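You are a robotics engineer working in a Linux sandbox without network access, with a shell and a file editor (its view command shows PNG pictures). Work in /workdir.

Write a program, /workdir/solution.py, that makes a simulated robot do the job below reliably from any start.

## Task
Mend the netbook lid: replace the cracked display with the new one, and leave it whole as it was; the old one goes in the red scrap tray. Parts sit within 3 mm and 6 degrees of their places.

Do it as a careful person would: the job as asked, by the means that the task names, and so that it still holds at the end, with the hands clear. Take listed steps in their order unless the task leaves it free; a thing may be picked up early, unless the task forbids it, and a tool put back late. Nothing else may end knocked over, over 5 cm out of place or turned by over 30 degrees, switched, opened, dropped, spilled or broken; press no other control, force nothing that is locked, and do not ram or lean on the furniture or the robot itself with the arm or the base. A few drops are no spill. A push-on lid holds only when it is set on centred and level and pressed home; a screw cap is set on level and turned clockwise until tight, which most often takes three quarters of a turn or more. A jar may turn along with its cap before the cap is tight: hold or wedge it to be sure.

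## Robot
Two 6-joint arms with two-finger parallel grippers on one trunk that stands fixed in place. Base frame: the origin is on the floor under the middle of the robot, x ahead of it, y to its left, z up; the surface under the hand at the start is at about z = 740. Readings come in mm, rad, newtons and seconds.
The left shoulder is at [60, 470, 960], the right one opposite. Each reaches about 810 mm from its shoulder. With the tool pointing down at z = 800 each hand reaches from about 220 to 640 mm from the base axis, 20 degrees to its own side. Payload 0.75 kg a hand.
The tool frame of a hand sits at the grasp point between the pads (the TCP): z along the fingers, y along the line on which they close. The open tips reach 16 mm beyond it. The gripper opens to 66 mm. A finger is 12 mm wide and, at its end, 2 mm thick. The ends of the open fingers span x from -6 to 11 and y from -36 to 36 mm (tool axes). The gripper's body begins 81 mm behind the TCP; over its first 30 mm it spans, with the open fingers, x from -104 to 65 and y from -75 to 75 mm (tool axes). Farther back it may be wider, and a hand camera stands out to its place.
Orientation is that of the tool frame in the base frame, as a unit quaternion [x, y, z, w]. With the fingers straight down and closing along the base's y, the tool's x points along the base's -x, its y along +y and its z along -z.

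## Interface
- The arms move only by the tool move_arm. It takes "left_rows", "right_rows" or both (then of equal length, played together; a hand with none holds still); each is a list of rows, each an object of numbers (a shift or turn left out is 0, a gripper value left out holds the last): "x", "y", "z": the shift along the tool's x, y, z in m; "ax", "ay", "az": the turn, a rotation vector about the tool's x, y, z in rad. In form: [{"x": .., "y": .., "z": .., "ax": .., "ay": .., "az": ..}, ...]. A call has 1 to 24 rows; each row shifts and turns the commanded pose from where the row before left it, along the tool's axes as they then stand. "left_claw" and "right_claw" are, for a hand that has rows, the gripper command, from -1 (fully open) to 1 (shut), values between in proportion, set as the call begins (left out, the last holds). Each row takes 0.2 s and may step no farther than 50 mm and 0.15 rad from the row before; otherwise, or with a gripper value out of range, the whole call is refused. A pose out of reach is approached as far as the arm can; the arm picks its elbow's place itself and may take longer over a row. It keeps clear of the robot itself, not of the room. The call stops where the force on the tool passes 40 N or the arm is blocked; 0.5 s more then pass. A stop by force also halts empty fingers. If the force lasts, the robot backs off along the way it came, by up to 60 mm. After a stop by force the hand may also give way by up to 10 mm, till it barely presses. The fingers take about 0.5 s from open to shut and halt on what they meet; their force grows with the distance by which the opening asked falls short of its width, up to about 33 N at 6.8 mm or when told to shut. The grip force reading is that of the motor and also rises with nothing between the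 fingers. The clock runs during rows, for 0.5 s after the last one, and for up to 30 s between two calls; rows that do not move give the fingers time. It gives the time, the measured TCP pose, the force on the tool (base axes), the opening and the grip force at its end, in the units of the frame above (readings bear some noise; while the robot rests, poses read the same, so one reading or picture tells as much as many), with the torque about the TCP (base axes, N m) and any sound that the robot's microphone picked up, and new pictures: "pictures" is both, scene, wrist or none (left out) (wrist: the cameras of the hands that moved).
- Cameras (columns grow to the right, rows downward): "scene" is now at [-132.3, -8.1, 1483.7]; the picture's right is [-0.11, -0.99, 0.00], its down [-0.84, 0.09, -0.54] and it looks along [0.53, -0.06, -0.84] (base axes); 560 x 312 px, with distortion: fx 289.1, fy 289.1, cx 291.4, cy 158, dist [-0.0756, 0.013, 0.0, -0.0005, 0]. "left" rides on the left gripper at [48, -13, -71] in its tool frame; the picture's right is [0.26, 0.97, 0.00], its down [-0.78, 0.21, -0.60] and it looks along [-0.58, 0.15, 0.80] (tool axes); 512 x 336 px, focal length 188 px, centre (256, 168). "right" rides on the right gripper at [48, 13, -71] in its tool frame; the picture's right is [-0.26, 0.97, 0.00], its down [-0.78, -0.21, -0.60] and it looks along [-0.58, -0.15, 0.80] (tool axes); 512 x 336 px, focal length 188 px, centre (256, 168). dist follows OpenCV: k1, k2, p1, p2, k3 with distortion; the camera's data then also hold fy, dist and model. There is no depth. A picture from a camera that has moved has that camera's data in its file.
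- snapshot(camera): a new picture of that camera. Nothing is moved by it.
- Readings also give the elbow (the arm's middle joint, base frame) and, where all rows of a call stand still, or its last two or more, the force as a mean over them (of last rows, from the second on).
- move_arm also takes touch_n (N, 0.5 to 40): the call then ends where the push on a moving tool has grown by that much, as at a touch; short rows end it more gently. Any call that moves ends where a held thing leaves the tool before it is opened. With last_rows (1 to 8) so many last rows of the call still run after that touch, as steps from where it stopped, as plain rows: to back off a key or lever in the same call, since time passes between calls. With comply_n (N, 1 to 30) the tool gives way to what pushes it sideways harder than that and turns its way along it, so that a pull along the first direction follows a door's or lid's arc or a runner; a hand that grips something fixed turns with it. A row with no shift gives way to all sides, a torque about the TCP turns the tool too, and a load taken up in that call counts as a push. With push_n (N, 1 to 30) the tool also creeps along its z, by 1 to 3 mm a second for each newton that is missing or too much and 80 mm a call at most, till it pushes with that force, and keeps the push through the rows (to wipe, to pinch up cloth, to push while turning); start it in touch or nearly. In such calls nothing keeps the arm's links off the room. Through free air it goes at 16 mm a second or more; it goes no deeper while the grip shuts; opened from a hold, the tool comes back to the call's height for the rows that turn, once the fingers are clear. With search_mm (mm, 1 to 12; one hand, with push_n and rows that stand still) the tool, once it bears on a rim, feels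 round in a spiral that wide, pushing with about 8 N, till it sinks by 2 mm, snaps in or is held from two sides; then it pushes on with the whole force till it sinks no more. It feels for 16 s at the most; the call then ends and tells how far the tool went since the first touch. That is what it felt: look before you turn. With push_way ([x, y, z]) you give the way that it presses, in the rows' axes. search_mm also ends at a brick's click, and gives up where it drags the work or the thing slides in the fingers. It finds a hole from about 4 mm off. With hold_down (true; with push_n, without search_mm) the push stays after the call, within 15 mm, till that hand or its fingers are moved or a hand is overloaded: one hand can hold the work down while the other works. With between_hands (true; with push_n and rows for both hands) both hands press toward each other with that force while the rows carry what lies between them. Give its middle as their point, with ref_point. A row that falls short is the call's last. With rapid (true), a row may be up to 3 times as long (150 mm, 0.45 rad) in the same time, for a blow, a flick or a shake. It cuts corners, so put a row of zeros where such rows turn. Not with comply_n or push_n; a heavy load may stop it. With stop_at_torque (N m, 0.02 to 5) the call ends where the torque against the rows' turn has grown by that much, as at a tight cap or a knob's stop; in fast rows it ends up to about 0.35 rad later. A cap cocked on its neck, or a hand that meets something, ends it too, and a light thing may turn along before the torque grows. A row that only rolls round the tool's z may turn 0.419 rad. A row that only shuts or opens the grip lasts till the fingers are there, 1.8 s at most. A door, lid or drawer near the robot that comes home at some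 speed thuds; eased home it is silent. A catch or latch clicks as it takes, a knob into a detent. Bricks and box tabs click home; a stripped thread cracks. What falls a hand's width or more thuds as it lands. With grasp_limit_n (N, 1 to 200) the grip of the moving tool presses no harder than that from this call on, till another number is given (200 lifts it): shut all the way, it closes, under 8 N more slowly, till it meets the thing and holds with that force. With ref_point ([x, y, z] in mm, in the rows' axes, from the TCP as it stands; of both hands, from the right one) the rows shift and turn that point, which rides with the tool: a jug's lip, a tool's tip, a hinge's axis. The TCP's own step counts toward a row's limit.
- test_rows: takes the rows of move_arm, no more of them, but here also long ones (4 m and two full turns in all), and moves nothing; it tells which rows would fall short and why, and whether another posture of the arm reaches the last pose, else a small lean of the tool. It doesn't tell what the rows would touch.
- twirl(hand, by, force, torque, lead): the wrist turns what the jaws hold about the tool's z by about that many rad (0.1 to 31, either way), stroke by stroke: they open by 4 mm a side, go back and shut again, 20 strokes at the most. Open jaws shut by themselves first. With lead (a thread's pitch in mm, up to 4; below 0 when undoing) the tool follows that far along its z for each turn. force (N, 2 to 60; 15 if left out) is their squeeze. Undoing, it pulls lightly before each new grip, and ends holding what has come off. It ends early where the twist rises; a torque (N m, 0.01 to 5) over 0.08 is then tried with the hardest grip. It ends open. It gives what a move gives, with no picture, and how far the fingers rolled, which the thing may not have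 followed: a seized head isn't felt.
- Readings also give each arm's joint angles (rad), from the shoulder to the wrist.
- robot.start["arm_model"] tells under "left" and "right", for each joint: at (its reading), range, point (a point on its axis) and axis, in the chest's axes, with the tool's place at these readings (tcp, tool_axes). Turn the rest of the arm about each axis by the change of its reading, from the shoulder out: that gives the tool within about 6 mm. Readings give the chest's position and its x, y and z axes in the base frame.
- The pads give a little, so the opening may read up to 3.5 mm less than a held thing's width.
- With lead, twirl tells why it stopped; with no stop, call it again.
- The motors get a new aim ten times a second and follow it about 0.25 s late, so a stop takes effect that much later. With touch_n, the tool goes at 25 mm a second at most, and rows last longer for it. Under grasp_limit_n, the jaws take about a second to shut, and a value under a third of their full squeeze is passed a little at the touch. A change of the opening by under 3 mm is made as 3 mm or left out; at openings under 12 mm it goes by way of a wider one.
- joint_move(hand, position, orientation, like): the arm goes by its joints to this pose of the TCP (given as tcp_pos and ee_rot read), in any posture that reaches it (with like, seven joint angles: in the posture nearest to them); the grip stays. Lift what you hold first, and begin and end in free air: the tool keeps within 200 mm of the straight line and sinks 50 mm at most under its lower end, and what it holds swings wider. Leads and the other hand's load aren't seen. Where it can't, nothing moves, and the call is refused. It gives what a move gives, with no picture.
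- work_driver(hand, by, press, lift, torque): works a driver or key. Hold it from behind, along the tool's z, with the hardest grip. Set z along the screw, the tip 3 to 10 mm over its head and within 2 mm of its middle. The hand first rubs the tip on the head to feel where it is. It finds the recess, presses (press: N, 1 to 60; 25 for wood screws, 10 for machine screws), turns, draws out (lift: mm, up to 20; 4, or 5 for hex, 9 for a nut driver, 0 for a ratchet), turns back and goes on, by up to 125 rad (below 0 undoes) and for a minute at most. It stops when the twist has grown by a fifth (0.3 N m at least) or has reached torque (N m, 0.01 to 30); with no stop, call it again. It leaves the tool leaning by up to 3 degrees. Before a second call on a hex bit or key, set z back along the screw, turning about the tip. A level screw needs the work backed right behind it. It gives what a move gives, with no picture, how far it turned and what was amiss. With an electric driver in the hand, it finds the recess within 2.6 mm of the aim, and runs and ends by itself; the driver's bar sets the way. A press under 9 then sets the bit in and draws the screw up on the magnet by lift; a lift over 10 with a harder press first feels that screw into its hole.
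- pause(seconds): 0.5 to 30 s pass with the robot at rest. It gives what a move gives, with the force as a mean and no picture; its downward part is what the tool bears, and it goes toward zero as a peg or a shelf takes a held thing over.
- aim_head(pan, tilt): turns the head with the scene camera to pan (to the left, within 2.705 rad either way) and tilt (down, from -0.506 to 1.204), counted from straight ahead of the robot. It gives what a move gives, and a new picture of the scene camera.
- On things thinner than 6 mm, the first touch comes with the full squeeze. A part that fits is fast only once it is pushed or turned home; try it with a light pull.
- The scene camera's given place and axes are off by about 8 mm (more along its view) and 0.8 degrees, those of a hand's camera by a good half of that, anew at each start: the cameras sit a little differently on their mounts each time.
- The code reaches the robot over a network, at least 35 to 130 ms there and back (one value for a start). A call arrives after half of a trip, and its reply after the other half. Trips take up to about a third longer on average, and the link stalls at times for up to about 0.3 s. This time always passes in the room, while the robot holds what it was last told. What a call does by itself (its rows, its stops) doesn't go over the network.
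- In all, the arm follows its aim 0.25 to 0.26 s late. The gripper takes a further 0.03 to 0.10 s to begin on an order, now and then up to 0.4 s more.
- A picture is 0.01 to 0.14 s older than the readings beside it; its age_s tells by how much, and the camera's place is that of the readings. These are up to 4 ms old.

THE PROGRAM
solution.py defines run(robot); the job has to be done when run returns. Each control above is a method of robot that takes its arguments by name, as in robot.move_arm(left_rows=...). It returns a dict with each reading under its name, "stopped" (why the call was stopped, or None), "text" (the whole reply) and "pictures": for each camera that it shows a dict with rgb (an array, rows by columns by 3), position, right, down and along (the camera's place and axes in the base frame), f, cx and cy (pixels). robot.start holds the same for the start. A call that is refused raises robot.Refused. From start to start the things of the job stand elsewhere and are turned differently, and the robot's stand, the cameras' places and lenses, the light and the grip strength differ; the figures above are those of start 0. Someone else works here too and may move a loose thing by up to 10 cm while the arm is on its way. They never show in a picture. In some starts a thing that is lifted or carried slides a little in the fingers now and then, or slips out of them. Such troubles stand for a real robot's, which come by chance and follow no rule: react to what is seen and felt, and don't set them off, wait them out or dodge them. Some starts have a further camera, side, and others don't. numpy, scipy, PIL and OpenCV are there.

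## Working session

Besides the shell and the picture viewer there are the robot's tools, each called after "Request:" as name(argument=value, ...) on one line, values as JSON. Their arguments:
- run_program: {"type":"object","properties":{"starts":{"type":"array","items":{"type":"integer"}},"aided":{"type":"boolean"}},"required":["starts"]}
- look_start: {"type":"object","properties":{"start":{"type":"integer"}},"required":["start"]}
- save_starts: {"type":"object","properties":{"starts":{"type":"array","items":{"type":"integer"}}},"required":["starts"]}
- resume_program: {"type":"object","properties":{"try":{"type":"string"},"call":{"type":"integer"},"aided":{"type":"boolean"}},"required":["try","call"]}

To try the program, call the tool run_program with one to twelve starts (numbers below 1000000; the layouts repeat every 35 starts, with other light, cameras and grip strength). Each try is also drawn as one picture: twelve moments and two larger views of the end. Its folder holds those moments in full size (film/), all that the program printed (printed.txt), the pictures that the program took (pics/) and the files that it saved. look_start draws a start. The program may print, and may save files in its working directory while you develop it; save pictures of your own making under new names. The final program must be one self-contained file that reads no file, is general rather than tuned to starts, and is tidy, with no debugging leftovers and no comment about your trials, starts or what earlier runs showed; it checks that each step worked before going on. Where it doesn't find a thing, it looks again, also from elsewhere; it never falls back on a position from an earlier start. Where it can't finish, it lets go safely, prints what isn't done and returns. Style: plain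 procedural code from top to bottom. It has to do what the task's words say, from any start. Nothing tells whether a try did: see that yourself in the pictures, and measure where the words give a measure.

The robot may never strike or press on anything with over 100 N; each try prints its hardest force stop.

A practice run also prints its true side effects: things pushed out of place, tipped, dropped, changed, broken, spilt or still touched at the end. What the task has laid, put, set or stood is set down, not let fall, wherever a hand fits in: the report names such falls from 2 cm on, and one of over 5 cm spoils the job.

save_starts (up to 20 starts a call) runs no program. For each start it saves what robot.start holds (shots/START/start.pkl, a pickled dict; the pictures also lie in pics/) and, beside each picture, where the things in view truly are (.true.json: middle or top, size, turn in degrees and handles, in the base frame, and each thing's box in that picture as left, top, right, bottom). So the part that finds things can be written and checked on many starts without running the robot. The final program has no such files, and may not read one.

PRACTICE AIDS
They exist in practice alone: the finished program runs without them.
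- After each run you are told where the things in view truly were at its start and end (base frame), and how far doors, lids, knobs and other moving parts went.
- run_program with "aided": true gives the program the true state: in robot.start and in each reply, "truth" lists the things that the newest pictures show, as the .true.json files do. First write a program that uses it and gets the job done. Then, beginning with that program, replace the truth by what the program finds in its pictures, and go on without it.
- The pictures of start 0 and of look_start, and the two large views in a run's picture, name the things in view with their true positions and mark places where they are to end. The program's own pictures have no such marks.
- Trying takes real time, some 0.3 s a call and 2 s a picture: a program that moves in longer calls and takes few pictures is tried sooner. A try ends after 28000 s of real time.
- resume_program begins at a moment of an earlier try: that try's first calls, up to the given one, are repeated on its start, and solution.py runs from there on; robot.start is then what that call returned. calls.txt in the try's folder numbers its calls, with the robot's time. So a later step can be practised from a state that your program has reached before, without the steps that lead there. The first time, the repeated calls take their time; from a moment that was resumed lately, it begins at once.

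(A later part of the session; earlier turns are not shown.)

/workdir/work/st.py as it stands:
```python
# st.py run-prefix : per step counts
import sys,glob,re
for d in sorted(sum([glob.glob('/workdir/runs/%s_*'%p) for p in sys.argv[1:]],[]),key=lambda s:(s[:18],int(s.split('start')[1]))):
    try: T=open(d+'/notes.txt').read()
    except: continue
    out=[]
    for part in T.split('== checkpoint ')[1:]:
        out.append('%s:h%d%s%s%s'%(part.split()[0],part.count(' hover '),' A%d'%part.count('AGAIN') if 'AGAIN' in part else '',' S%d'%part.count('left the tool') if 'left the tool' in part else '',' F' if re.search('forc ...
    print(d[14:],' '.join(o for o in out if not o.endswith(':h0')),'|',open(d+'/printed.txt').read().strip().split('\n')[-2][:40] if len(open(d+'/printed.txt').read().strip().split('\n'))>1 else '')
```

Request:
run_program(starts=[100,103,106,112,113,114,115,116,117,118,119,120], aided=true)

```text
start 100: the program ran to its end; ended at 887 s after 574 calls; force stops 0; side effects: none; picture: runs/040_start100/film.png
truly, at the start (base frame, mm): new display middle [477.0, -250.0, 758.0], turned -173.0 degrees; black bezel middle [493.0, 50.0, 764.0], turned -90.0 degrees; grey hinge cover middle [396.0, 142.0, 764.0], turned -90.0 degrees; grey hinge cover middle [396.0, -42.0, 764.0], turned -90.0 degrees; cracked display middle [497.0, 50.0, 760.0], turned -90.0 degrees; lid scrap top [386.0, 350.0, 749.0], turned -90.0 degrees; blue kit board middle [458.0, 50.0, 746.0], turned -90.0 degrees; netbook lid middle [493.0, 50.0, 757.0], turned -90.0 degrees; red scrap tray middle [386.0, 350.0, 756.0], turned -90.0 degrees
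truly, at the end (base frame, mm): new display middle [497.0, 50.0, 760.0], turned -90.0 degrees; black bezel middle [493.0, 50.0, 764.0], turned -90.0 degrees; grey hinge cover middle [396.0, 142.0, 764.0], turned -90.0 degrees; grey hinge cover middle [396.0, -42.0, 764.0], turned -90.0 degrees; cracked display middle [389.0, 351.0, 755.0], turned -89.0 degrees; lid scrap top [386.0, 352.0, 749.0], turned -90.0 degrees; red scrap tray middle [386.0, 352.0, 756.0], turned -90.0 degrees; blue kit board middle [458.0, 50.0, 746.0], turned -90.0 degrees; netbook lid middle [493.0, 50.0, 757.0], turned -90.0 degrees
Trying again: the new display is not seen in the hand
Trying again: the new display has slid in the fingers
Trying again: the new display does not go into its guides
The new display is in, and the lid is whole again.

start 103: the program ran to its end; ended at 721 s after 459 calls; force stops 0; side effects: none; picture: runs/040_start103/film.png
truly, at the start (base frame, mm): new display middle [405.0, -394.0, 757.0], turned -28.0 degrees; black bezel middle [493.0, 0.0, 764.0], turned -90.0 degrees; grey hinge cover middle [396.0, 92.0, 764.0], turned -90.0 degrees; grey hinge cover middle [396.0, -92.0, 764.0], turned -90.0 degrees; cracked display middle [497.0, 0.0, 760.0], turned -90.0 degrees; lid scrap top [386.0, 300.0, 749.0], turned -90.0 degrees; red scrap tray middle [386.0, 300.0, 756.0], turned -90.0 degrees; blue kit board middle [458.0, 0.0, 746.0], turned -90.0 degrees; netbook lid middle [493.0, 0.0, 757.0], turned -90.0 degrees
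truly, at the end (base frame, mm): new display middle [497.0, 0.0, 760.0], turned -90.0 degrees; black bezel middle [493.0, 0.0, 764.0], turned -90.0 degrees; grey hinge cover middle [396.0, 92.0, 764.0], turned -89.0 degrees; grey hinge cover middle [396.0, -92.0, 764.0], turned -90.0 degrees; cracked display middle [386.0, 300.0, 755.0], turned -90.0 degrees; lid scrap top [387.0, 301.0, 749.0], turned -90.0 degrees; red scrap tray middle [387.0, 301.0, 756.0], turned -90.0 degrees
Trying again: the bezel does not lie at its seat
The new display is in, and the lid is whole again.

start 106: the program ran to its end; ended at 632 s after 423 calls; force stops 0; side effects: none; picture: runs/040_start106/film.png
truly, at the start (base frame, mm): new display middle [370.0, -339.0, 759.0], turned 93.0 degrees; black bezel middle [493.0, 0.0, 764.0], turned -90.0 degrees; grey hinge cover middle [396.0, 92.0, 764.0], turned -90.0 degrees; grey hinge cover middle [396.0, -92.0, 764.0], turned -90.0 degrees; cracked display middle [497.0, 0.0, 760.0], turned -90.0 degrees; lid scrap top [386.0, 300.0, 749.0], turned -90.0 degrees; blue kit board middle [458.0, 0.0, 746.0], turned -90.0 degrees; netbook lid middle [493.0, 0.0, 757.0], turned -90.0 degrees; red scrap tray middle [386.0, 300.0, 756.0], turned -90.0 degrees
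truly, at the end (base frame, mm): new display middle [497.0, 0.0, 760.0], turned -90.0 degrees; black bezel middle [493.0, 0.0, 764.0], turned -90.0 degrees; grey hinge cover middle [396.0, 92.0, 764.0], turned -89.0 degrees; grey hinge cover middle [396.0, -92.0, 764.0], turned -90.0 degrees; cracked display middle [384.0, 303.0, 755.0], turned -90.0 degrees; lid scrap top [386.0, 302.0, 749.0], turned -90.0 degrees; red scrap tray middle [386.0, 302.0, 756.0], turned -90.0 degrees
The new display is in, and the lid is whole again.

start 112: the program ran to its end; ended at 576 s after 388 calls; force stops 0; side effects: none; picture: runs/040_start112/film.png
truly, at the start (base frame, mm): new display middle [421.0, -369.0, 759.0], turned -152.0 degrees; black bezel middle [493.0, -50.0, 764.0], turned -90.0 degrees; grey hinge cover middle [396.0, 42.0, 764.0], turned -90.0 degrees; grey hinge cover middle [396.0, -142.0, 764.0], turned -90.0 degrees; cracked display middle [497.0, -50.0, 760.0], turned -90.0 degrees; lid scrap top [386.0, 250.0, 749.0], turned -90.0 degrees; red scrap tray middle [386.0, 250.0, 756.0], turned -90.0 degrees; netbook lid middle [493.0, -50.0, 757.0], turned -90.0 degrees; blue kit board middle [458.0, -50.0, 746.0], turned -90.0 degrees; lid leaflet middle [748.0, -45.0, 873.0], turned -88.0 degrees; grey tray middle [738.0, 325.0, 760.0], turned -90.0 degrees; yellow cloth middle [746.0, 346.0, 763.0], its own corners [[767.0, 235.0, 745.0], [777.0, 349.0, 745.0], [667.0, 422.0, 745.0], [801.0, 314.0, 745.0]], 21% lying open
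truly, at the end (base frame, mm): new display middle [498.0, -49.0, 760.0], turned -90.0 degrees; black bezel middle [493.0, -50.0, 764.0], turned -90.0 degrees; grey hinge cover middle [396.0, 42.0, 764.0], turned -90.0 degrees; grey hinge cover middle [396.0, -142.0, 764.0], turned -91.0 degrees; cracked display middle [390.0, 251.0, 755.0], turned -90.0 degrees; lid scrap top [386.0, 252.0, 749.0], turned -90.0 degrees; red scrap tray middle [386.0, 252.0, 756.0], turned -90.0 degrees; blue kit board middle [458.0, -50.0, 746.0], turned -90.0 degrees
The new display is in, and the lid is whole again.

start 113: the program ran to its end; ended at 624 s after 407 calls; force stops 0; side effects: none; picture: runs/040_start113/film.png
truly, at the start (base frame, mm): new display middle [424.0, -319.0, 759.0], turned -88.0 degrees; black bezel middle [493.0, 0.0, 764.0], turned -90.0 degrees; grey hinge cover middle [396.0, 92.0, 764.0], turned -90.0 degrees; grey hinge cover middle [396.0, -92.0, 764.0], turned -90.0 degrees; cracked display middle [497.0, 0.0, 760.0], turned -90.0 degrees; lid scrap top [386.0, 300.0, 749.0], turned -90.0 degrees; blue kit board middle [458.0, 0.0, 746.0], turned -90.0 degrees; red scrap tray middle [386.0, 300.0, 756.0], turned -90.0 degrees; netbook lid middle [493.0, 0.0, 757.0], turned -90.0 degrees
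truly, at the end (base frame, mm): new display middle [497.0, 0.0, 760.0], turned -90.0 degrees; black bezel middle [493.0, 0.0, 764.0], turned -90.0 degrees; grey hinge cover middle [396.0, 92.0, 764.0], turned -90.0 degrees; grey hinge cover middle [396.0, -92.0, 764.0], turned -90.0 degrees; cracked display middle [386.0, 302.0, 755.0], turned -90.0 degrees; lid scrap top [386.0, 302.0, 749.0], turned -90.0 degrees; red scrap tray middle [386.0, 302.0, 756.0], turned -90.0 degrees
The new display is in, and the lid is whole again.

start 114: the program ran to its end; ended at 637 s after 409 calls; force stops 0; side effects: none; picture: runs/040_start114/film.png
truly, at the start (base frame, mm): new display middle [440.0, -439.0, 759.0], turned 138.0 degrees; black bezel middle [493.0, -100.0, 764.0], turned -90.0 degrees; grey hinge cover middle [396.0, -8.0, 764.0], turned -90.0 degrees; grey hinge cover middle [396.0, -192.0, 764.0], turned -90.0 degrees; cracked display middle [497.0, -100.0, 760.0], turned -90.0 degrees; lid scrap top [386.0, 200.0, 749.0], turned -90.0 degrees; netbook lid middle [493.0, -100.0, 757.0], turned -90.0 degrees; blue kit board middle [458.0, -100.0, 746.0], turned -90.0 degrees; red scrap tray middle [386.0, 200.0, 756.0], turned -90.0 degrees; lid leaflet middle [750.0, -106.0, 873.0], turned -88.0 degrees
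truly, at the end (base frame, mm): new display middle [497.0, -100.0, 760.0], turned -90.0 degrees; black bezel middle [493.0, -100.0, 764.0], turned -90.0 degrees; grey hinge cover middle [396.0, -8.0, 764.0], turned -90.0 degrees; grey hinge cover middle [396.0, -192.0, 764.0], turned -90.0 degrees; cracked display middle [385.0, 202.0, 755.0], turned -90.0 degrees; lid scrap top [386.0, 202.0, 749.0], turned -90.0 degrees; red scrap tray middle [386.0, 202.0, 756.0], turned -90.0 degrees; blue kit board middle [458.0, -100.0, 746.0], turned -90.0 degrees; netbook lid middle [493.0, -100.0, 757.0], turned -90.0 degrees
The new display is in, and the lid is whole again.

start 115: the program ran to its end; ended at 657 s after 453 calls; force stops 0; side effects: none; picture: runs/040_start115/film.png
truly, at the start (base frame, mm): new display middle [399.0, -214.0, 757.0], turned 178.0 degrees; black bezel middle [493.0, 100.0, 764.0], turned -90.0 degrees; grey hinge cover middle [396.0, 192.0, 764.0], turned -90.0 degrees; grey hinge cover middle [396.0, 8.0, 764.0], turned -90.0 degrees; cracked display middle [497.0, 100.0, 760.0], turned -90.0 degrees; lid scrap top [386.0, 400.0, 749.0], turned -90.0 degrees; blue kit board middle [458.0, 100.0, 746.0], turned -90.0 degrees; netbook lid middle [493.0, 100.0, 757.0], turned -90.0 degrees; red scrap tray middle [386.0, 400.0, 756.0], turned -90.0 degrees
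truly, at the end (base frame, mm): new display middle [497.0, 101.0, 760.0], turned -90.0 degrees; black bezel middle [493.0, 100.0, 764.0], turned -90.0 degrees; grey hinge cover middle [396.0, 192.0, 764.0], turned -90.0 degrees; grey hinge cover middle [396.0, 8.0, 764.0], turned -90.0 degrees; cracked display middle [386.0, 402.0, 755.0], turned -90.0 degrees; lid scrap top [386.0, 402.0, 749.0], turned -90.0 degrees; red scrap tray middle [386.0, 402.0, 756.0], turned -90.0 degrees; blue kit board middle [458.0, 100.0, 746.0], turned -90.0 degrees; netbook lid middle [493.0, 100.0, 757.0], turned -90.0 degrees
The new display is in, and the lid is whole again.

start 116: the program ran to its end; ended at 863 s after 524 calls; force stops 0; side effects: none; picture: runs/040_start116/film.png
truly, at the start (base frame, mm): new display middle [419.0, -305.0, 759.0], turned 132.0 degrees; black bezel middle [493.0, 0.0, 764.0], turned -90.0 degrees; grey hinge cover middle [396.0, 92.0, 764.0], turned -90.0 degrees; grey hinge cover middle [396.0, -92.0, 764.0], turned -90.0 degrees; cracked display middle [497.0, 0.0, 760.0], turned -90.0 degrees; lid scrap top [386.0, 300.0, 749.0], turned -90.0 degrees; red scrap tray middle [386.0, 300.0, 756.0], turned -90.0 degrees; blue kit board middle [458.0, 0.0, 746.0], turned -90.0 degrees; netbook lid middle [493.0, 0.0, 757.0], turned -90.0 degrees; lid leaflet middle [744.0, 4.0, 873.0], turned -90.0 degrees
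truly, at the end (base frame, mm): new display middle [497.0, 1.0, 760.0], turned -90.0 degrees; black bezel middle [493.0, 1.0, 764.0], turned -90.0 degrees; grey hinge cover middle [396.0, 93.0, 764.0], turned -90.0 degrees; grey hinge cover middle [396.0, -91.0, 764.0], turned -90.0 degrees; cracked display middle [387.0, 302.0, 755.0], turned -90.0 degrees; lid scrap top [387.0, 302.0, 749.0], turned -90.0 degrees; red scrap tray middle [387.0, 302.0, 756.0], turned -90.0 degrees
Trying again: the new display has slid in the fingers
Trying again: the bezel slipped from the fingers
Trying again: the bezel slipped from the fingers
The new display is in, and the lid is whole again.

start 117: the program ran to its end; ended at 578 s after 373 calls; force stops 0; side effects: none; picture: runs/040_start117/film.png
truly, at the start (base frame, mm): new display middle [474.0, -310.0, 758.0], turned -112.0 degrees; black bezel middle [493.0, 0.0, 764.0], turned -90.0 degrees; grey hinge cover middle [396.0, 92.0, 764.0], turned -90.0 degrees; grey hinge cover middle [396.0, -92.0, 764.0], turned -90.0 degrees; cracked display middle [497.0, 0.0, 760.0], turned -90.0 degrees; lid scrap top [386.0, 300.0, 749.0], turned -90.0 degrees; red scrap tray middle [386.0, 300.0, 756.0], turned -90.0 degrees; blue kit board middle [458.0, 0.0, 746.0], turned -90.0 degrees; netbook lid middle [493.0, 0.0, 757.0], turned -90.0 degrees
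truly, at the end (base frame, mm): new display middle [497.0, -1.0, 760.0], turned -90.0 degrees; black bezel middle [493.0, 0.0, 764.0], turned -90.0 degrees; grey hinge cover middle [396.0, 92.0, 764.0], turned -90.0 degrees; grey hinge cover middle [396.0, -92.0, 764.0], turned -91.0 degrees; cracked display middle [387.0, 300.0, 755.0], turned -89.0 degrees; lid scrap top [386.0, 301.0, 749.0], turned -90.0 degrees; red scrap tray middle [386.0, 301.0, 756.0], turned -90.0 degrees
The new display is in, and the lid is whole again.

start 118: the program ran to its end; ended at 719 s after 449 calls; force stops 0; side effects: none; picture: runs/040_start118/film.png
truly, at the start (base frame, mm): new display middle [400.0, -343.0, 759.0], turned 125.0 degrees; black bezel middle [493.0, 0.0, 764.0], turned -90.0 degrees; grey hinge cover middle [396.0, 92.0, 764.0], turned -90.0 degrees; grey hinge cover middle [396.0, -92.0, 764.0], turned -90.0 degrees; cracked display middle [497.0, 0.0, 760.0], turned -90.0 degrees; lid scrap top [386.0, 300.0, 749.0], turned -90.0 degrees; blue kit board middle [458.0, 0.0, 746.0], turned -90.0 degrees; red scrap tray middle [386.0, 300.0, 756.0], turned -90.0 degrees; netbook lid middle [493.0, 0.0, 757.0], turned -90.0 degrees
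truly, at the end (base frame, mm): new display middle [497.0, 0.0, 760.0], turned -90.0 degrees; black bezel middle [493.0, 0.0, 764.0], turned -90.0 degrees; grey hinge cover middle [396.0, 92.0, 764.0], turned -90.0 degrees; grey hinge cover middle [396.0, -92.0, 764.0], turned -90.0 degrees; cracked display middle [386.0, 303.0, 755.0], turned -90.0 degrees; lid scrap top [386.0, 303.0, 749.0], turned -90.0 degrees; red scrap tray middle [386.0, 303.0, 756.0], turned -90.0 degrees
The new display is in, and the lid is whole again.

start 119: the program ran to its end; ended at 658 s after 434 calls; force stops 0; side effects: none; picture: runs/040_start119/film.png
truly, at the start (base frame, mm): new display middle [404.0, -356.0, 759.0], turned 92.0 degrees; black bezel middle [493.0, 0.0, 764.0], turned -90.0 degrees; grey hinge cover middle [396.0, 92.0, 764.0], turned -90.0 degrees; grey hinge cover middle [396.0, -92.0, 764.0], turned -90.0 degrees; cracked display middle [497.0, 0.0, 760.0], turned -90.0 degrees; lid scrap top [386.0, 300.0, 749.0], turned -90.0 degrees; red scrap tray middle [386.0, 300.0, 756.0], turned -90.0 degrees; blue kit board middle [458.0, 0.0, 746.0], turned -90.0 degrees; netbook lid middle [493.0, 0.0, 757.0], turned -90.0 degrees
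truly, at the end (base frame, mm): new display middle [497.0, 0.0, 760.0], turned -90.0 degrees; black bezel middle [493.0, 0.0, 764.0], turned -90.0 degrees; grey hinge cover middle [396.0, 92.0, 764.0], turned -90.0 degrees; grey hinge cover middle [396.0, -92.0, 764.0], turned -90.0 degrees; cracked display middle [386.0, 301.0, 755.0], turned -90.0 degrees; lid scrap top [386.0, 302.0, 749.0], turned -90.0 degrees; red scrap tray middle [386.0, 302.0, 756.0], turned -90.0 degrees
Trying again: the left cover is not where it was
The new display is in, and the lid is whole again.

start 120: the program ran to its end; ended at 1069 s after 659 calls; force stops 0; side effects: none; picture: runs/040_start120/film.png
truly, at the start (base frame, mm): new display middle [423.0, -437.0, 759.0], turned -179.0 degrees; black bezel middle [543.0, -150.0, 764.0], turned -90.0 degrees; grey hinge cover middle [446.0, -58.0, 764.0], turned -90.0 degrees; grey hinge cover middle [446.0, -242.0, 764.0], turned -90.0 degrees; cracked display middle [547.0, -150.0, 760.0], turned -90.0 degrees; lid scrap top [436.0, 150.0, 749.0], turned -90.0 degrees; red scrap tray middle [436.0, 150.0, 756.0], turned -90.0 degrees; blue kit board middle [508.0, -150.0, 746.0], turned -90.0 degrees; netbook lid middle [543.0, -150.0, 757.0], turned -90.0 degrees
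truly, at the end (base frame, mm): new display middle [548.0, -150.0, 760.0], turned -90.0 degrees; black bezel middle [544.0, -150.0, 764.0], turned -90.0 degrees; grey hinge cover middle [446.0, -58.0, 764.0], turned -89.0 degrees; grey hinge cover middle [447.0, -242.0, 764.0], turned -90.0 degrees; cracked display middle [436.0, 151.0, 755.0], turned -90.0 degrees; lid scrap top [437.0, 151.0, 749.0], turned -90.0 degrees; red scrap tray middle [437.0, 151.0, 756.0], turned -90.0 degrees; blue kit board middle [509.0, -150.0, 746.0], turned -90.0 degrees; netbook lid middle [544.0, -150.0, 757.0], turned -90.0 degrees
Trying again: the bezel slipped from the fingers
Trying again: the new display has slid in the fingers
Trying again: the new display does not go into its guides
Trying again: the plug is not where it was
The new display is in, and the lid is whole again.
```

```bash
cd /workdir/work; python3 st.py 040; grep -c LOST ../runs/040*/notes.txt | cut -c13- | tr '\n' ' '
```

```text
040_start100 5:h6 A3 6:h1 7:h1 8:h1 9:h1 | Trying again: the new display does not g
040_start103 5:h1 6:h1 7:h2 A1 8:h1 9:h1 | Trying again: the bezel does not lie at 
040_start106 5:h1 6:h1 7:h1 8:h1 9:h1 | 
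040_start112 5:h1 6:h1 7:h1 8:h1 9:h1 | 
040_start113 5:h1 6:h1 7:h1 8:h1 9:h1 | 
040_start114 5:h1 6:h1 7:h1 8:h1 9:h1 | 
040_start115 5:h1 6:h1 7:h1 8:h1 9:h1 | 
040_start116 5:h2 A1 6:h1 7:h1 A2 S2 8:h1 9:h1 | Trying again: the bezel slipped from the
040_start117 5:h1 6:h1 7:h1 8:h1 9:h1 | 
040_start118 5:h2 6:h1 7:h1 8:h1 9:h1 | 
040_start119 5:h3 6:h1 7:h1 8:h1 A1 9:h1 | Trying again: the left cover is not wher
040_start120 2:h0 A1 S1 5:h7 A2 6:h1 A1 7:h1 8:h1 9:h1 | Trying again: the plug is not where it w
start100/notes.txt:0 start103/notes.txt:0 start106/notes.txt:0 start112/notes.txt:0 start113/notes.txt:0 start114/notes.txt:0 start115/notes.txt:0 start116/notes.txt:0 start117/notes.txt:0 start118/notes.txt:0 start119/notes.txt:0 start120/notes.txt:0 
```

```bash
cd /workdir/work; python3 final.py; wc -l /workdir/solution.py; ls runs | tail -15
```

```text
1572 lines
unused ['run']
undefined set()
unused local board_shape {'eye'}
unused local display_sketch {'eye'}
unused local display_shape {'eye'}
1571 /workdir/solution.pyls: cannot access 'runs': No such file or directory
```

```bash
cd /workdir; ls; ls runs | tail -15; sed -n 1,400p solution.py
```

```text
__pycache__
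pics
runs
shots
solution.py
start0
work
038_start103
039_start100
039_start103
040_start100
040_start103
040_start106
040_start112
040_start113
040_start114
040_start115
040_start116
040_start117
040_start118
040_start119
040_start120
"""Replace the cracked display of the netbook lid.

Lengths are in mm and angles in rad, unless a name says degrees. Work is done in the
lid's frame: its origin lies on the kit board under the middle of the lid, x points away
from the hinges, y toward the scrap tray and z up.
"""
import re
from copy import copy
from types import SimpleNamespace

import cv2
import numpy as np
from scipy.ndimage import map_coordinates
from scipy.optimize import least_squares
from scipy.spatial.transform import Rotation


class Unfinished(Exception):
    """A step could not be done."""


    """An attempt at a step went wrong, and the step is to be begun anew."""


# ---------------------------------------------------------------- geometry

def frame(rot=np.eye(3), pos=(0, 0, 0)):
    out = np.eye(4)
    out[:3, :3] = rot
    out[:3, 3] = pos
    return out


def shift(x=0.0, y=0.0, z=0.0):
    return frame(pos=(x, y, z))


def turn(axis, degrees):
    return frame(Rotation.from_euler(axis, degrees, degrees=True).as_matrix())


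def inverse(pose):
    return frame(pose[:3, :3].T, -pose[:3, :3].T @ pose[:3, 3])


def carry(pose, points):
    return np.asarray(points, float) @ pose[:3, :3].T + pose[:3, 3]


def offset(pose, base):
    """Shift and rotation vector that take base to pose, in the common frame."""
    spin = Rotation.from_matrix(pose[:3, :3] @ base[:3, :3].T).as_rotvec()
    return np.r_[pose[:3, 3] - base[:3, 3], spin]


def nudged(pose, step):
    return frame(Rotation.from_rotvec(step[3:]).as_matrix() @ pose[:3, :3], pose[:3, 3] + step[:3])


def yaw_of(pose):
    return np.degrees(np.arctan2(pose[1, 0], pose[0, 0]))


def tilt_of(pose):
    return np.degrees(np.arccos(np.clip(abs(pose[2, 2]), 0, 1)))


def spread(mm, degrees):
    """Six standard deviations from those of the shift and of the turn."""
    return np.r_[np.broadcast_to(mm, 3), np.radians(np.broadcast_to(degrees, 3))]


# ---------------------------------------------------------------- arm model

JOINTS = [0, 1, 3, 4, 5, 6]
FRICTION = np.radians([0.32, 0.74, 0.42, 0.1, 0.05, 0.25])   # half the dead band of each joint
LEARNING = np.array([0.8, 0.8, 0.6, 0.5, 0.4, 0.5])
SMALL = np.radians([0.06, 0.06, 0.1, 0.1, 0.1, 0.2])
STIFFNESS = np.degrees([1.5, 4.2, 4.0, 0.5, 1.6, 0.2]) * 1000   # N mm per rad
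SAG = np.radians([0.0, 0.4, 0.0, 0.0, 0.2, 0.0])
FULL_GAP = 66.0
TIP = np.array([3.0, 0.0, 16.0])                             # middle of the fingertips, tool frame
TIP_CORNERS = TIP + [(x, y, 0) for x in (-4.85, 4.85) for y in (-2.1, 2.1)]
BOARD_HEIGHT = 745.0
CLEAR_HEIGHT = 70.0
WANDER = spread(0.7, 0.2)                                    # pose error that no joint offset explains


def new_arm(robot, side):
    """An arm's chain, its newest readings, and what is known of its errors.

    The state holds six joint offsets, the lid's place in the base frame, and a small
    pose error that lasts only while the hand stays near.
    """
    start = robot.start
    model = start["arm_model"][side]
    chest = frame(np.array(start["chest axes"]).T, start["chest position"])
    axes = np.array(model["axis"])[JOINTS] @ chest[:3, :3].T
    tool = Rotation.from_matrix(np.array(model["tool_axes"]).T).as_matrix()
    arm = SimpleNamespace(
        robot=robot, side=side, sign=1 if side == "left" else -1,
        zero=np.array(model["at"])[JOINTS], limits=np.array(model["range"])[JOINTS],
        pivots=carry(chest, np.array(model["point"])[JOINTS]),
        axes=axes / np.linalg.norm(axes, axis=1)[:, None],
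        home=chest @ frame(tool, model["tcp"]),
        state=np.r_[np.zeros(8), BOARD_HEIGHT, np.zeros(6)],
        doubt=np.diag(np.r_[np.radians([3, 1.2, 1.5, 4, 3, 3]), 30, 30, 3, WANDER] ** 2),
        lag=np.zeros(6), joints=None, mount=None, parked=True, work=None, part=None, grip=None, pinch=0.0)
    arm.limits[4, 0] = 0.1                                   # a straight wrist would flip over
    take_reading(arm, start)
    return arm


def chain(arm, joints):
    """Tool pose in the base frame at these joint angles, and its Jacobian."""
    pose, axes, pivots = np.eye(4), [], []
    spins = Rotation.from_rotvec(arm.axes * (joints - arm.zero)[:, None]).as_matrix()
    for axis, pivot, spin in zip(arm.axes, arm.pivots, spins):
        axes.append(pose[:3, :3] @ axis)
        pivots.append(carry(pose, pivot))
        pose = pose @ frame(spin, pivot - spin @ pivot)
    pose = pose @ arm.home
    return pose, np.r_[np.cross(axes, pose[:3, 3] - pivots).T, np.transpose(axes)]


def solve_joints(arm, pose, guess):
    """Joint angles near guess for a tool pose in the base frame, or None."""
    joints = np.array(guess, float)
    for _ in range(40):
        now, jacobian = chain(arm, joints)
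        error = offset(pose, now)
        if np.abs(error * [1, 1, 1, 200, 200, 200]).max() < 0.01:
            return joints
        step = np.linalg.lstsq(jacobian, error, rcond=None)[0]
        joints += step / max(1, np.abs(step).max() / 0.3)
    return None


def take_reading(arm, reply):
    side = arm.side
    joints = np.array(reply[side + "_joint angles"])[JOINTS]
    pose, jacobian = chain(arm, joints)
    error = np.array(reply[side + "_tcp_pos"]) - pose[:3, 3]
    slope = jacobian[:3]
    joints += slope.T @ np.linalg.solve(slope @ slope.T + 1e4 * np.eye(3), error)
    if arm.joints is not None:
        moved = offset(chain(arm, joints)[0], chain(arm, arm.joints)[0])
        keep = np.exp(-np.linalg.norm(moved * [1, 1, 1, 200, 200, 200]) / 80 - 0.01)
        fade = np.r_[np.ones(9), np.full(6, keep)]
        arm.state = arm.state * fade
        arm.doubt = arm.doubt * np.outer(fade, fade) + np.diag(np.r_[np.zeros(9), WANDER ** 2 * (1 - keep ** 2)])
    arm.joints = joints
    arm.gap = reply[side + "_finger_gap"]
    arm.force = np.array(reply[side + "_contact_force"])
    wrench = np.r_[arm.force, np.multiply(reply[side + "_ft_torque"], 1000)]
    arm.strain = -jacobian.T @ wrench / STIFFNESS            # how far the commands lie beyond the joints
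    follow(arm)


def follow(arm):
    if arm.part is not None:
        arm.part.pose = tool_pose(arm) @ arm.grip


def tool_model(arm, state):
    """Tool pose in the lid's frame for a state, and its derivative by that state."""
    pose, jacobian = chain(arm, arm.joints + state[:6])
    pose = nudged(shift(*-state[6:9]) @ pose, state[9:])
    return pose, np.c_[jacobian, np.r_[-np.eye(3), np.zeros((3, 3))], np.eye(6)]


def tool_pose(arm):
    return tool_model(arm, arm.state)[0]


def tip_of(pose):
    return carry(pose, TIP)


def joints_for(arm, pose, margin=0.0, guess=None):
    """Motor readings that put the tool at a pose of the lid's frame, or None if it is out of reach.

    margin is the reach to spare in mm; each joint then keeps a hundredth of a rad per mm to spare.
    """
    wanted = shift(*arm.state[6:9]) @ nudged(pose, -arm.state[9:])
    out = wanted[:3, 3] - 200 * wanted[:3, 2] - arm.pivots[1]
    if np.linalg.norm(out) > 604 - margin:
        return None
    if guess is None:
        waist = -arm.sign * np.arctan2(out[1], out[0])
        roll = waist - arm.sign * np.arctan2(wanted[0, 1], wanted[1, 1])
        guess = [waist, 0.4, 1.4, 0.0, 1.3, (roll + np.pi) % (2 * np.pi) - np.pi]
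    joints = solve_joints(arm, wanted, guess)
    if joints is None:
        return None
    joints -= arm.state[:6]
    slack = 0.01 + margin / 100
    inside = (joints > arm.limits[:, 0] + slack) & (joints < arm.limits[:, 1] - slack)
    return joints if inside.all() else None


def hand_at(point, yaw=0.0, lean=0.0, heading=0.0):
    """Tool pose with the fingertips at point. They point down, leaning by some degrees toward heading.

    At yaw 0 the fingers close along y and the camera looks along x.
    """
    leaning = turn("z", heading) @ turn("y", -lean) @ turn("z", -heading)
    return shift(*point) @ leaning @ turn("z", yaw) @ turn("y", 180) @ shift(*-TIP)


def bearing(arm, point):
    """Direction in degrees from the arm's shoulder to a point."""
    out = np.asarray(point)[:2] + arm.state[6:8] - arm.pivots[1][:2]
    return np.degrees(np.arctan2(out[1], out[0]))


def reaching(arm, point, yaw=0.0, margin=25.0, back=0.0):
    """The most upright tool pose that leaves the elbow some bend, or None. The fingers end back mm short of point."""
    for lean in range(0, 50, 2):
        pose = hand_at(point, yaw, lean, bearing(arm, point)) @ shift(z=-back)
        if joints_for(arm, pose, margin) is not None:
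            return pose
    return None


# ---------------------------------------------------------------- motion

def row_between(before, after):
    local = inverse(before) @ after
    values = np.r_[local[:3, 3] / 1000, Rotation.from_matrix(local[:3, :3]).as_rotvec()]
    return dict(zip(("x", "y", "z", "ax", "ay", "az"), map(float, values)))


def play(arm, rows, **options):
    """One call of the arm; False if it was stopped. What is heard is noted on the part being worked on."""
    reply = arm.robot.move_arm(**{arm.side + "_rows": rows}, **options)
    take_reading(arm, reply)
    for sound in re.findall("snap|click|pop", reply.get("heard") or ""):
        if arm.work is not None:
            arm.work.clicked = sound != "pop"
    return not reply["stopped"]


def send(arm, aims, gap=None, rest=1):
    """Command a list of joint angles, one a row; False if the move was stopped."""
    aims = [arm.joints + arm.lag] + aims
    poses = [chain(arm, aims[0] - SAG)[0]]
    for joints in aims[1:]:
        before = poses[-1]
        step = offset(chain(arm, joints - SAG)[0], before)
        count = int(max(np.linalg.norm(step[:3]) / 48, np.linalg.norm(step[3:]) / 0.14)) + 1
        poses += [nudged(before, step * (i + 1) / count) for i in range(count)]
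    rows = [row_between(a, b) for a, b in zip(poses, poses[1:])] + [{"x": 0.0}] * rest
    claw = {} if gap is None else {arm.side + "_claw": 1 - 2 * gap / FULL_GAP}
    done = all(play(arm, rows[first:first + 24], **claw) for first in range(0, len(rows), 24))
    arm.lag = aims[-1] - arm.joints if done else np.zeros(6)
    return done


def way_through(arm, poses, stride, joints, margin=0.0):
    """Joint angles along straight lines through poses, at most stride mm apart; None if out of reach."""
    way = [joints]
    for before, pose in zip(poses, poses[1:]):
        step = offset(pose, before)
        count = int(max(np.linalg.norm(step[:3]) / stride, np.linalg.norm(step[3:]) / min(0.11, stride / 150))) + 1
        for i in range(1, count + 1):
            way.append(joints_for(arm, nudged(before, step * i / count), margin, way[-1]))
            if way[-1] is None:
                return None
    return way


def move(arm, *poses, stride=35.0, gap=None, free=True, push=0.0):
    """Move the tool through poses, leading each joint by its friction; False if the move was stopped.

    A move that is not free may end in touch; it then presses down with push newtons.
    """
    way = way_through(arm, [tool_pose(arm), *poses], stride, arm.joints)
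    if way is None:
        raise Again("the %s arm cannot reach %s" % (arm.side, tip_of(poses[-1]).round()))
    load = -push * chain(arm, way[-1])[1][2] / STIFFNESS
    lead, aims = np.clip(arm.lag, -FRICTION, FRICTION) / 2, []
    for before, joints in zip(way, way[1:]):
        sense = np.clip(((joints - before) * min(len(way) - 1, 5) + load) / SMALL, -1, 1)
        lead = sense * FRICTION + (1 - np.abs(sense)) * lead
        aims += ([] if aims else [before + lead]) + [joints + lead]
    aims += [aims[-1] + load * share for share in (0.3, 0.6, 0.8, 1.0) if push]
    done = send(arm, aims, gap, rest=2 if push else 1)
    if done and free:
        slid = (np.abs(sense) == 1) & ((arm.joints - way[0]) * sense > SMALL)
        arm.lag += LEARNING * (np.where(slid, lead, np.clip(arm.lag, -FRICTION, FRICTION)) - arm.lag)
    return done


def relax(arm):
    """Stop pressing, without moving away."""
    send(arm, [arm.joints + np.clip(arm.lag, -FRICTION, FRICTION) / 2])


def set_gap(arm, gap):
    send(arm, [], gap, rest=4)


def misfit(pose, goal, points):
    """The largest level and upright distance by which points of pose lie from those of goal."""
    error = carry(pose, points) - carry(goal, points)
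    return np.linalg.norm(error[:, :2], axis=1).max(), np.abs(error[:, 2]).max()


def settle(arm, pose, tolerance=0.8, points=(TIP,), stride=10.0, tries=14):
    """Move to pose and correct till these points of the tool's frame are that near, height counting half.

    False if something is in the way.
    """
    for attempt in range(tries):
        before = tip_of(tool_pose(arm))
        done = move(arm, pose, stride=stride)
        level, upright = misfit(tool_pose(arm), pose, points)
        if max(level, upright / 2) < tolerance * (1 + attempt / tries):
            break
        tip = tip_of(tool_pose(arm))
        left = np.linalg.norm(tip - tip_of(pose))
        if not done or attempt and left > 2.5 and np.linalg.norm(tip - before) < left / 4:
            relax(arm)
            return done and left < 5
    return True


def touch_down(arm):
    """Lower the hand in short steps till something bears it: it stalls under a load, or twice running."""
    start, unloaded, stalls = tool_pose(arm), max(arm.force[2], 0), 0
    for depth in range(3, 80, 3):
        before = tool_pose(arm)[2, 3]
        move(arm, shift(z=-depth) @ start, stride=3, free=False)
        stalls = stalls + 1 if depth > 3 and before - tool_pose(arm)[2, 3] < 1.2 else 0
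        if stalls == 2 or stalls and arm.force[2] > unloaded + 5:
            return


def feel_in(arm):
    """Let the hand feel round for the hole on whose rim the held part stands."""
    relax(arm)
    down = [float(value) for value in -tool_pose(arm)[2, :3]]
    bias = arm.lag - arm.strain
    stopped = not play(arm, [{"x": 0.0}] * 2, push_n=5, search_mm=4, push_way=down)
    arm.lag = np.zeros(6) if stopped else bias + arm.strain


def raised(pose, height):
    """A tool pose lifted till the fingertips are at least that high."""
    return shift(z=max(0, height - tip_of(pose)[2])) @ pose


def travel(arm, pose, gap=None):
    """Take the empty hand to pose by way of free air."""
    here, there = raised(tool_pose(arm), CLEAR_HEIGHT), raised(pose, CLEAR_HEIGHT)
    if tip_of(tool_pose(arm))[2] < CLEAR_HEIGHT - 10:
        move(arm, here, stride=12)
    last = joints_for(arm, there)
    if last is None:
        raise Again("the %s arm cannot reach %s" % (arm.side, tip_of(pose).round()))
    base = shift(*-arm.state[6:9])
    between = [raised(base @ chain(arm, arm.joints + (last - arm.joints) * share + arm.state[:6])[0], CLEAR_HEIGHT)
               for share in (0.25, 0.5, 0.75) if np.abs(last - arm.joints).max() > 0.5]
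    move(arm, *between, there, gap=gap)
    if there[2, 3] > pose[2, 3]:
        move(arm, pose, stride=15)


def park(arm):
    travel(arm, hand_at(np.array([330, arm.sign * 420, 200]) - np.r_[arm.state[6:8], 0]))


# ---------------------------------------------------------------- pictures and edge fitting

# Corners of two convex pieces that cover a finger; y counts outward from its pad.
FINGER_HULLS = (
    np.array([(-1.8, 0, 16), (7.9, 0, 16), (7.9, 2.1, 16), (-1.8, 2.1, 16),
              (-23, 6, -44), (-23, 28, -44), (19.3, 5, -39), (19.3, 26, -39)]),
    np.array([(x, y, z) for y in (6.5, 28) for x, z in
              ((23.5, -41), (26.3, -46), (26, -51), (23.5, -55), (18.5, -60), (18.5, -75), (-30, -75), (-23, -44))]))
# What changes across an edge, going outward: weights of the grey, blue and red channel.
ANY, TO_LIGHT, TO_DARK = (0, 0, 0), (1, 0, 0), (-1, 0, 0)
TO_BLUE, FROM_BLUE, FROM_RED = (0, 1, 0), (0, -1, 0), (0, 0, -1)


def project(view, camera, points):
    local = (np.asarray(points, float) - camera[:3, 3]) @ camera[:3, :3]
    return local[..., :2] / np.maximum(local[..., 2:], 1e-3) * view.focal + view.centre, local[..., 2]


def blocked(view, pixels):
    """Whether pixels lie outside the picture or behind the fingers."""
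    height, width = view.mask.shape
    cols = np.clip(np.round(pixels[..., 0]), 0, width - 1).astype(int)
    rows = np.clip(np.round(pixels[..., 1]), 0, height - 1).astype(int)
    return view.mask[rows, cols]
```

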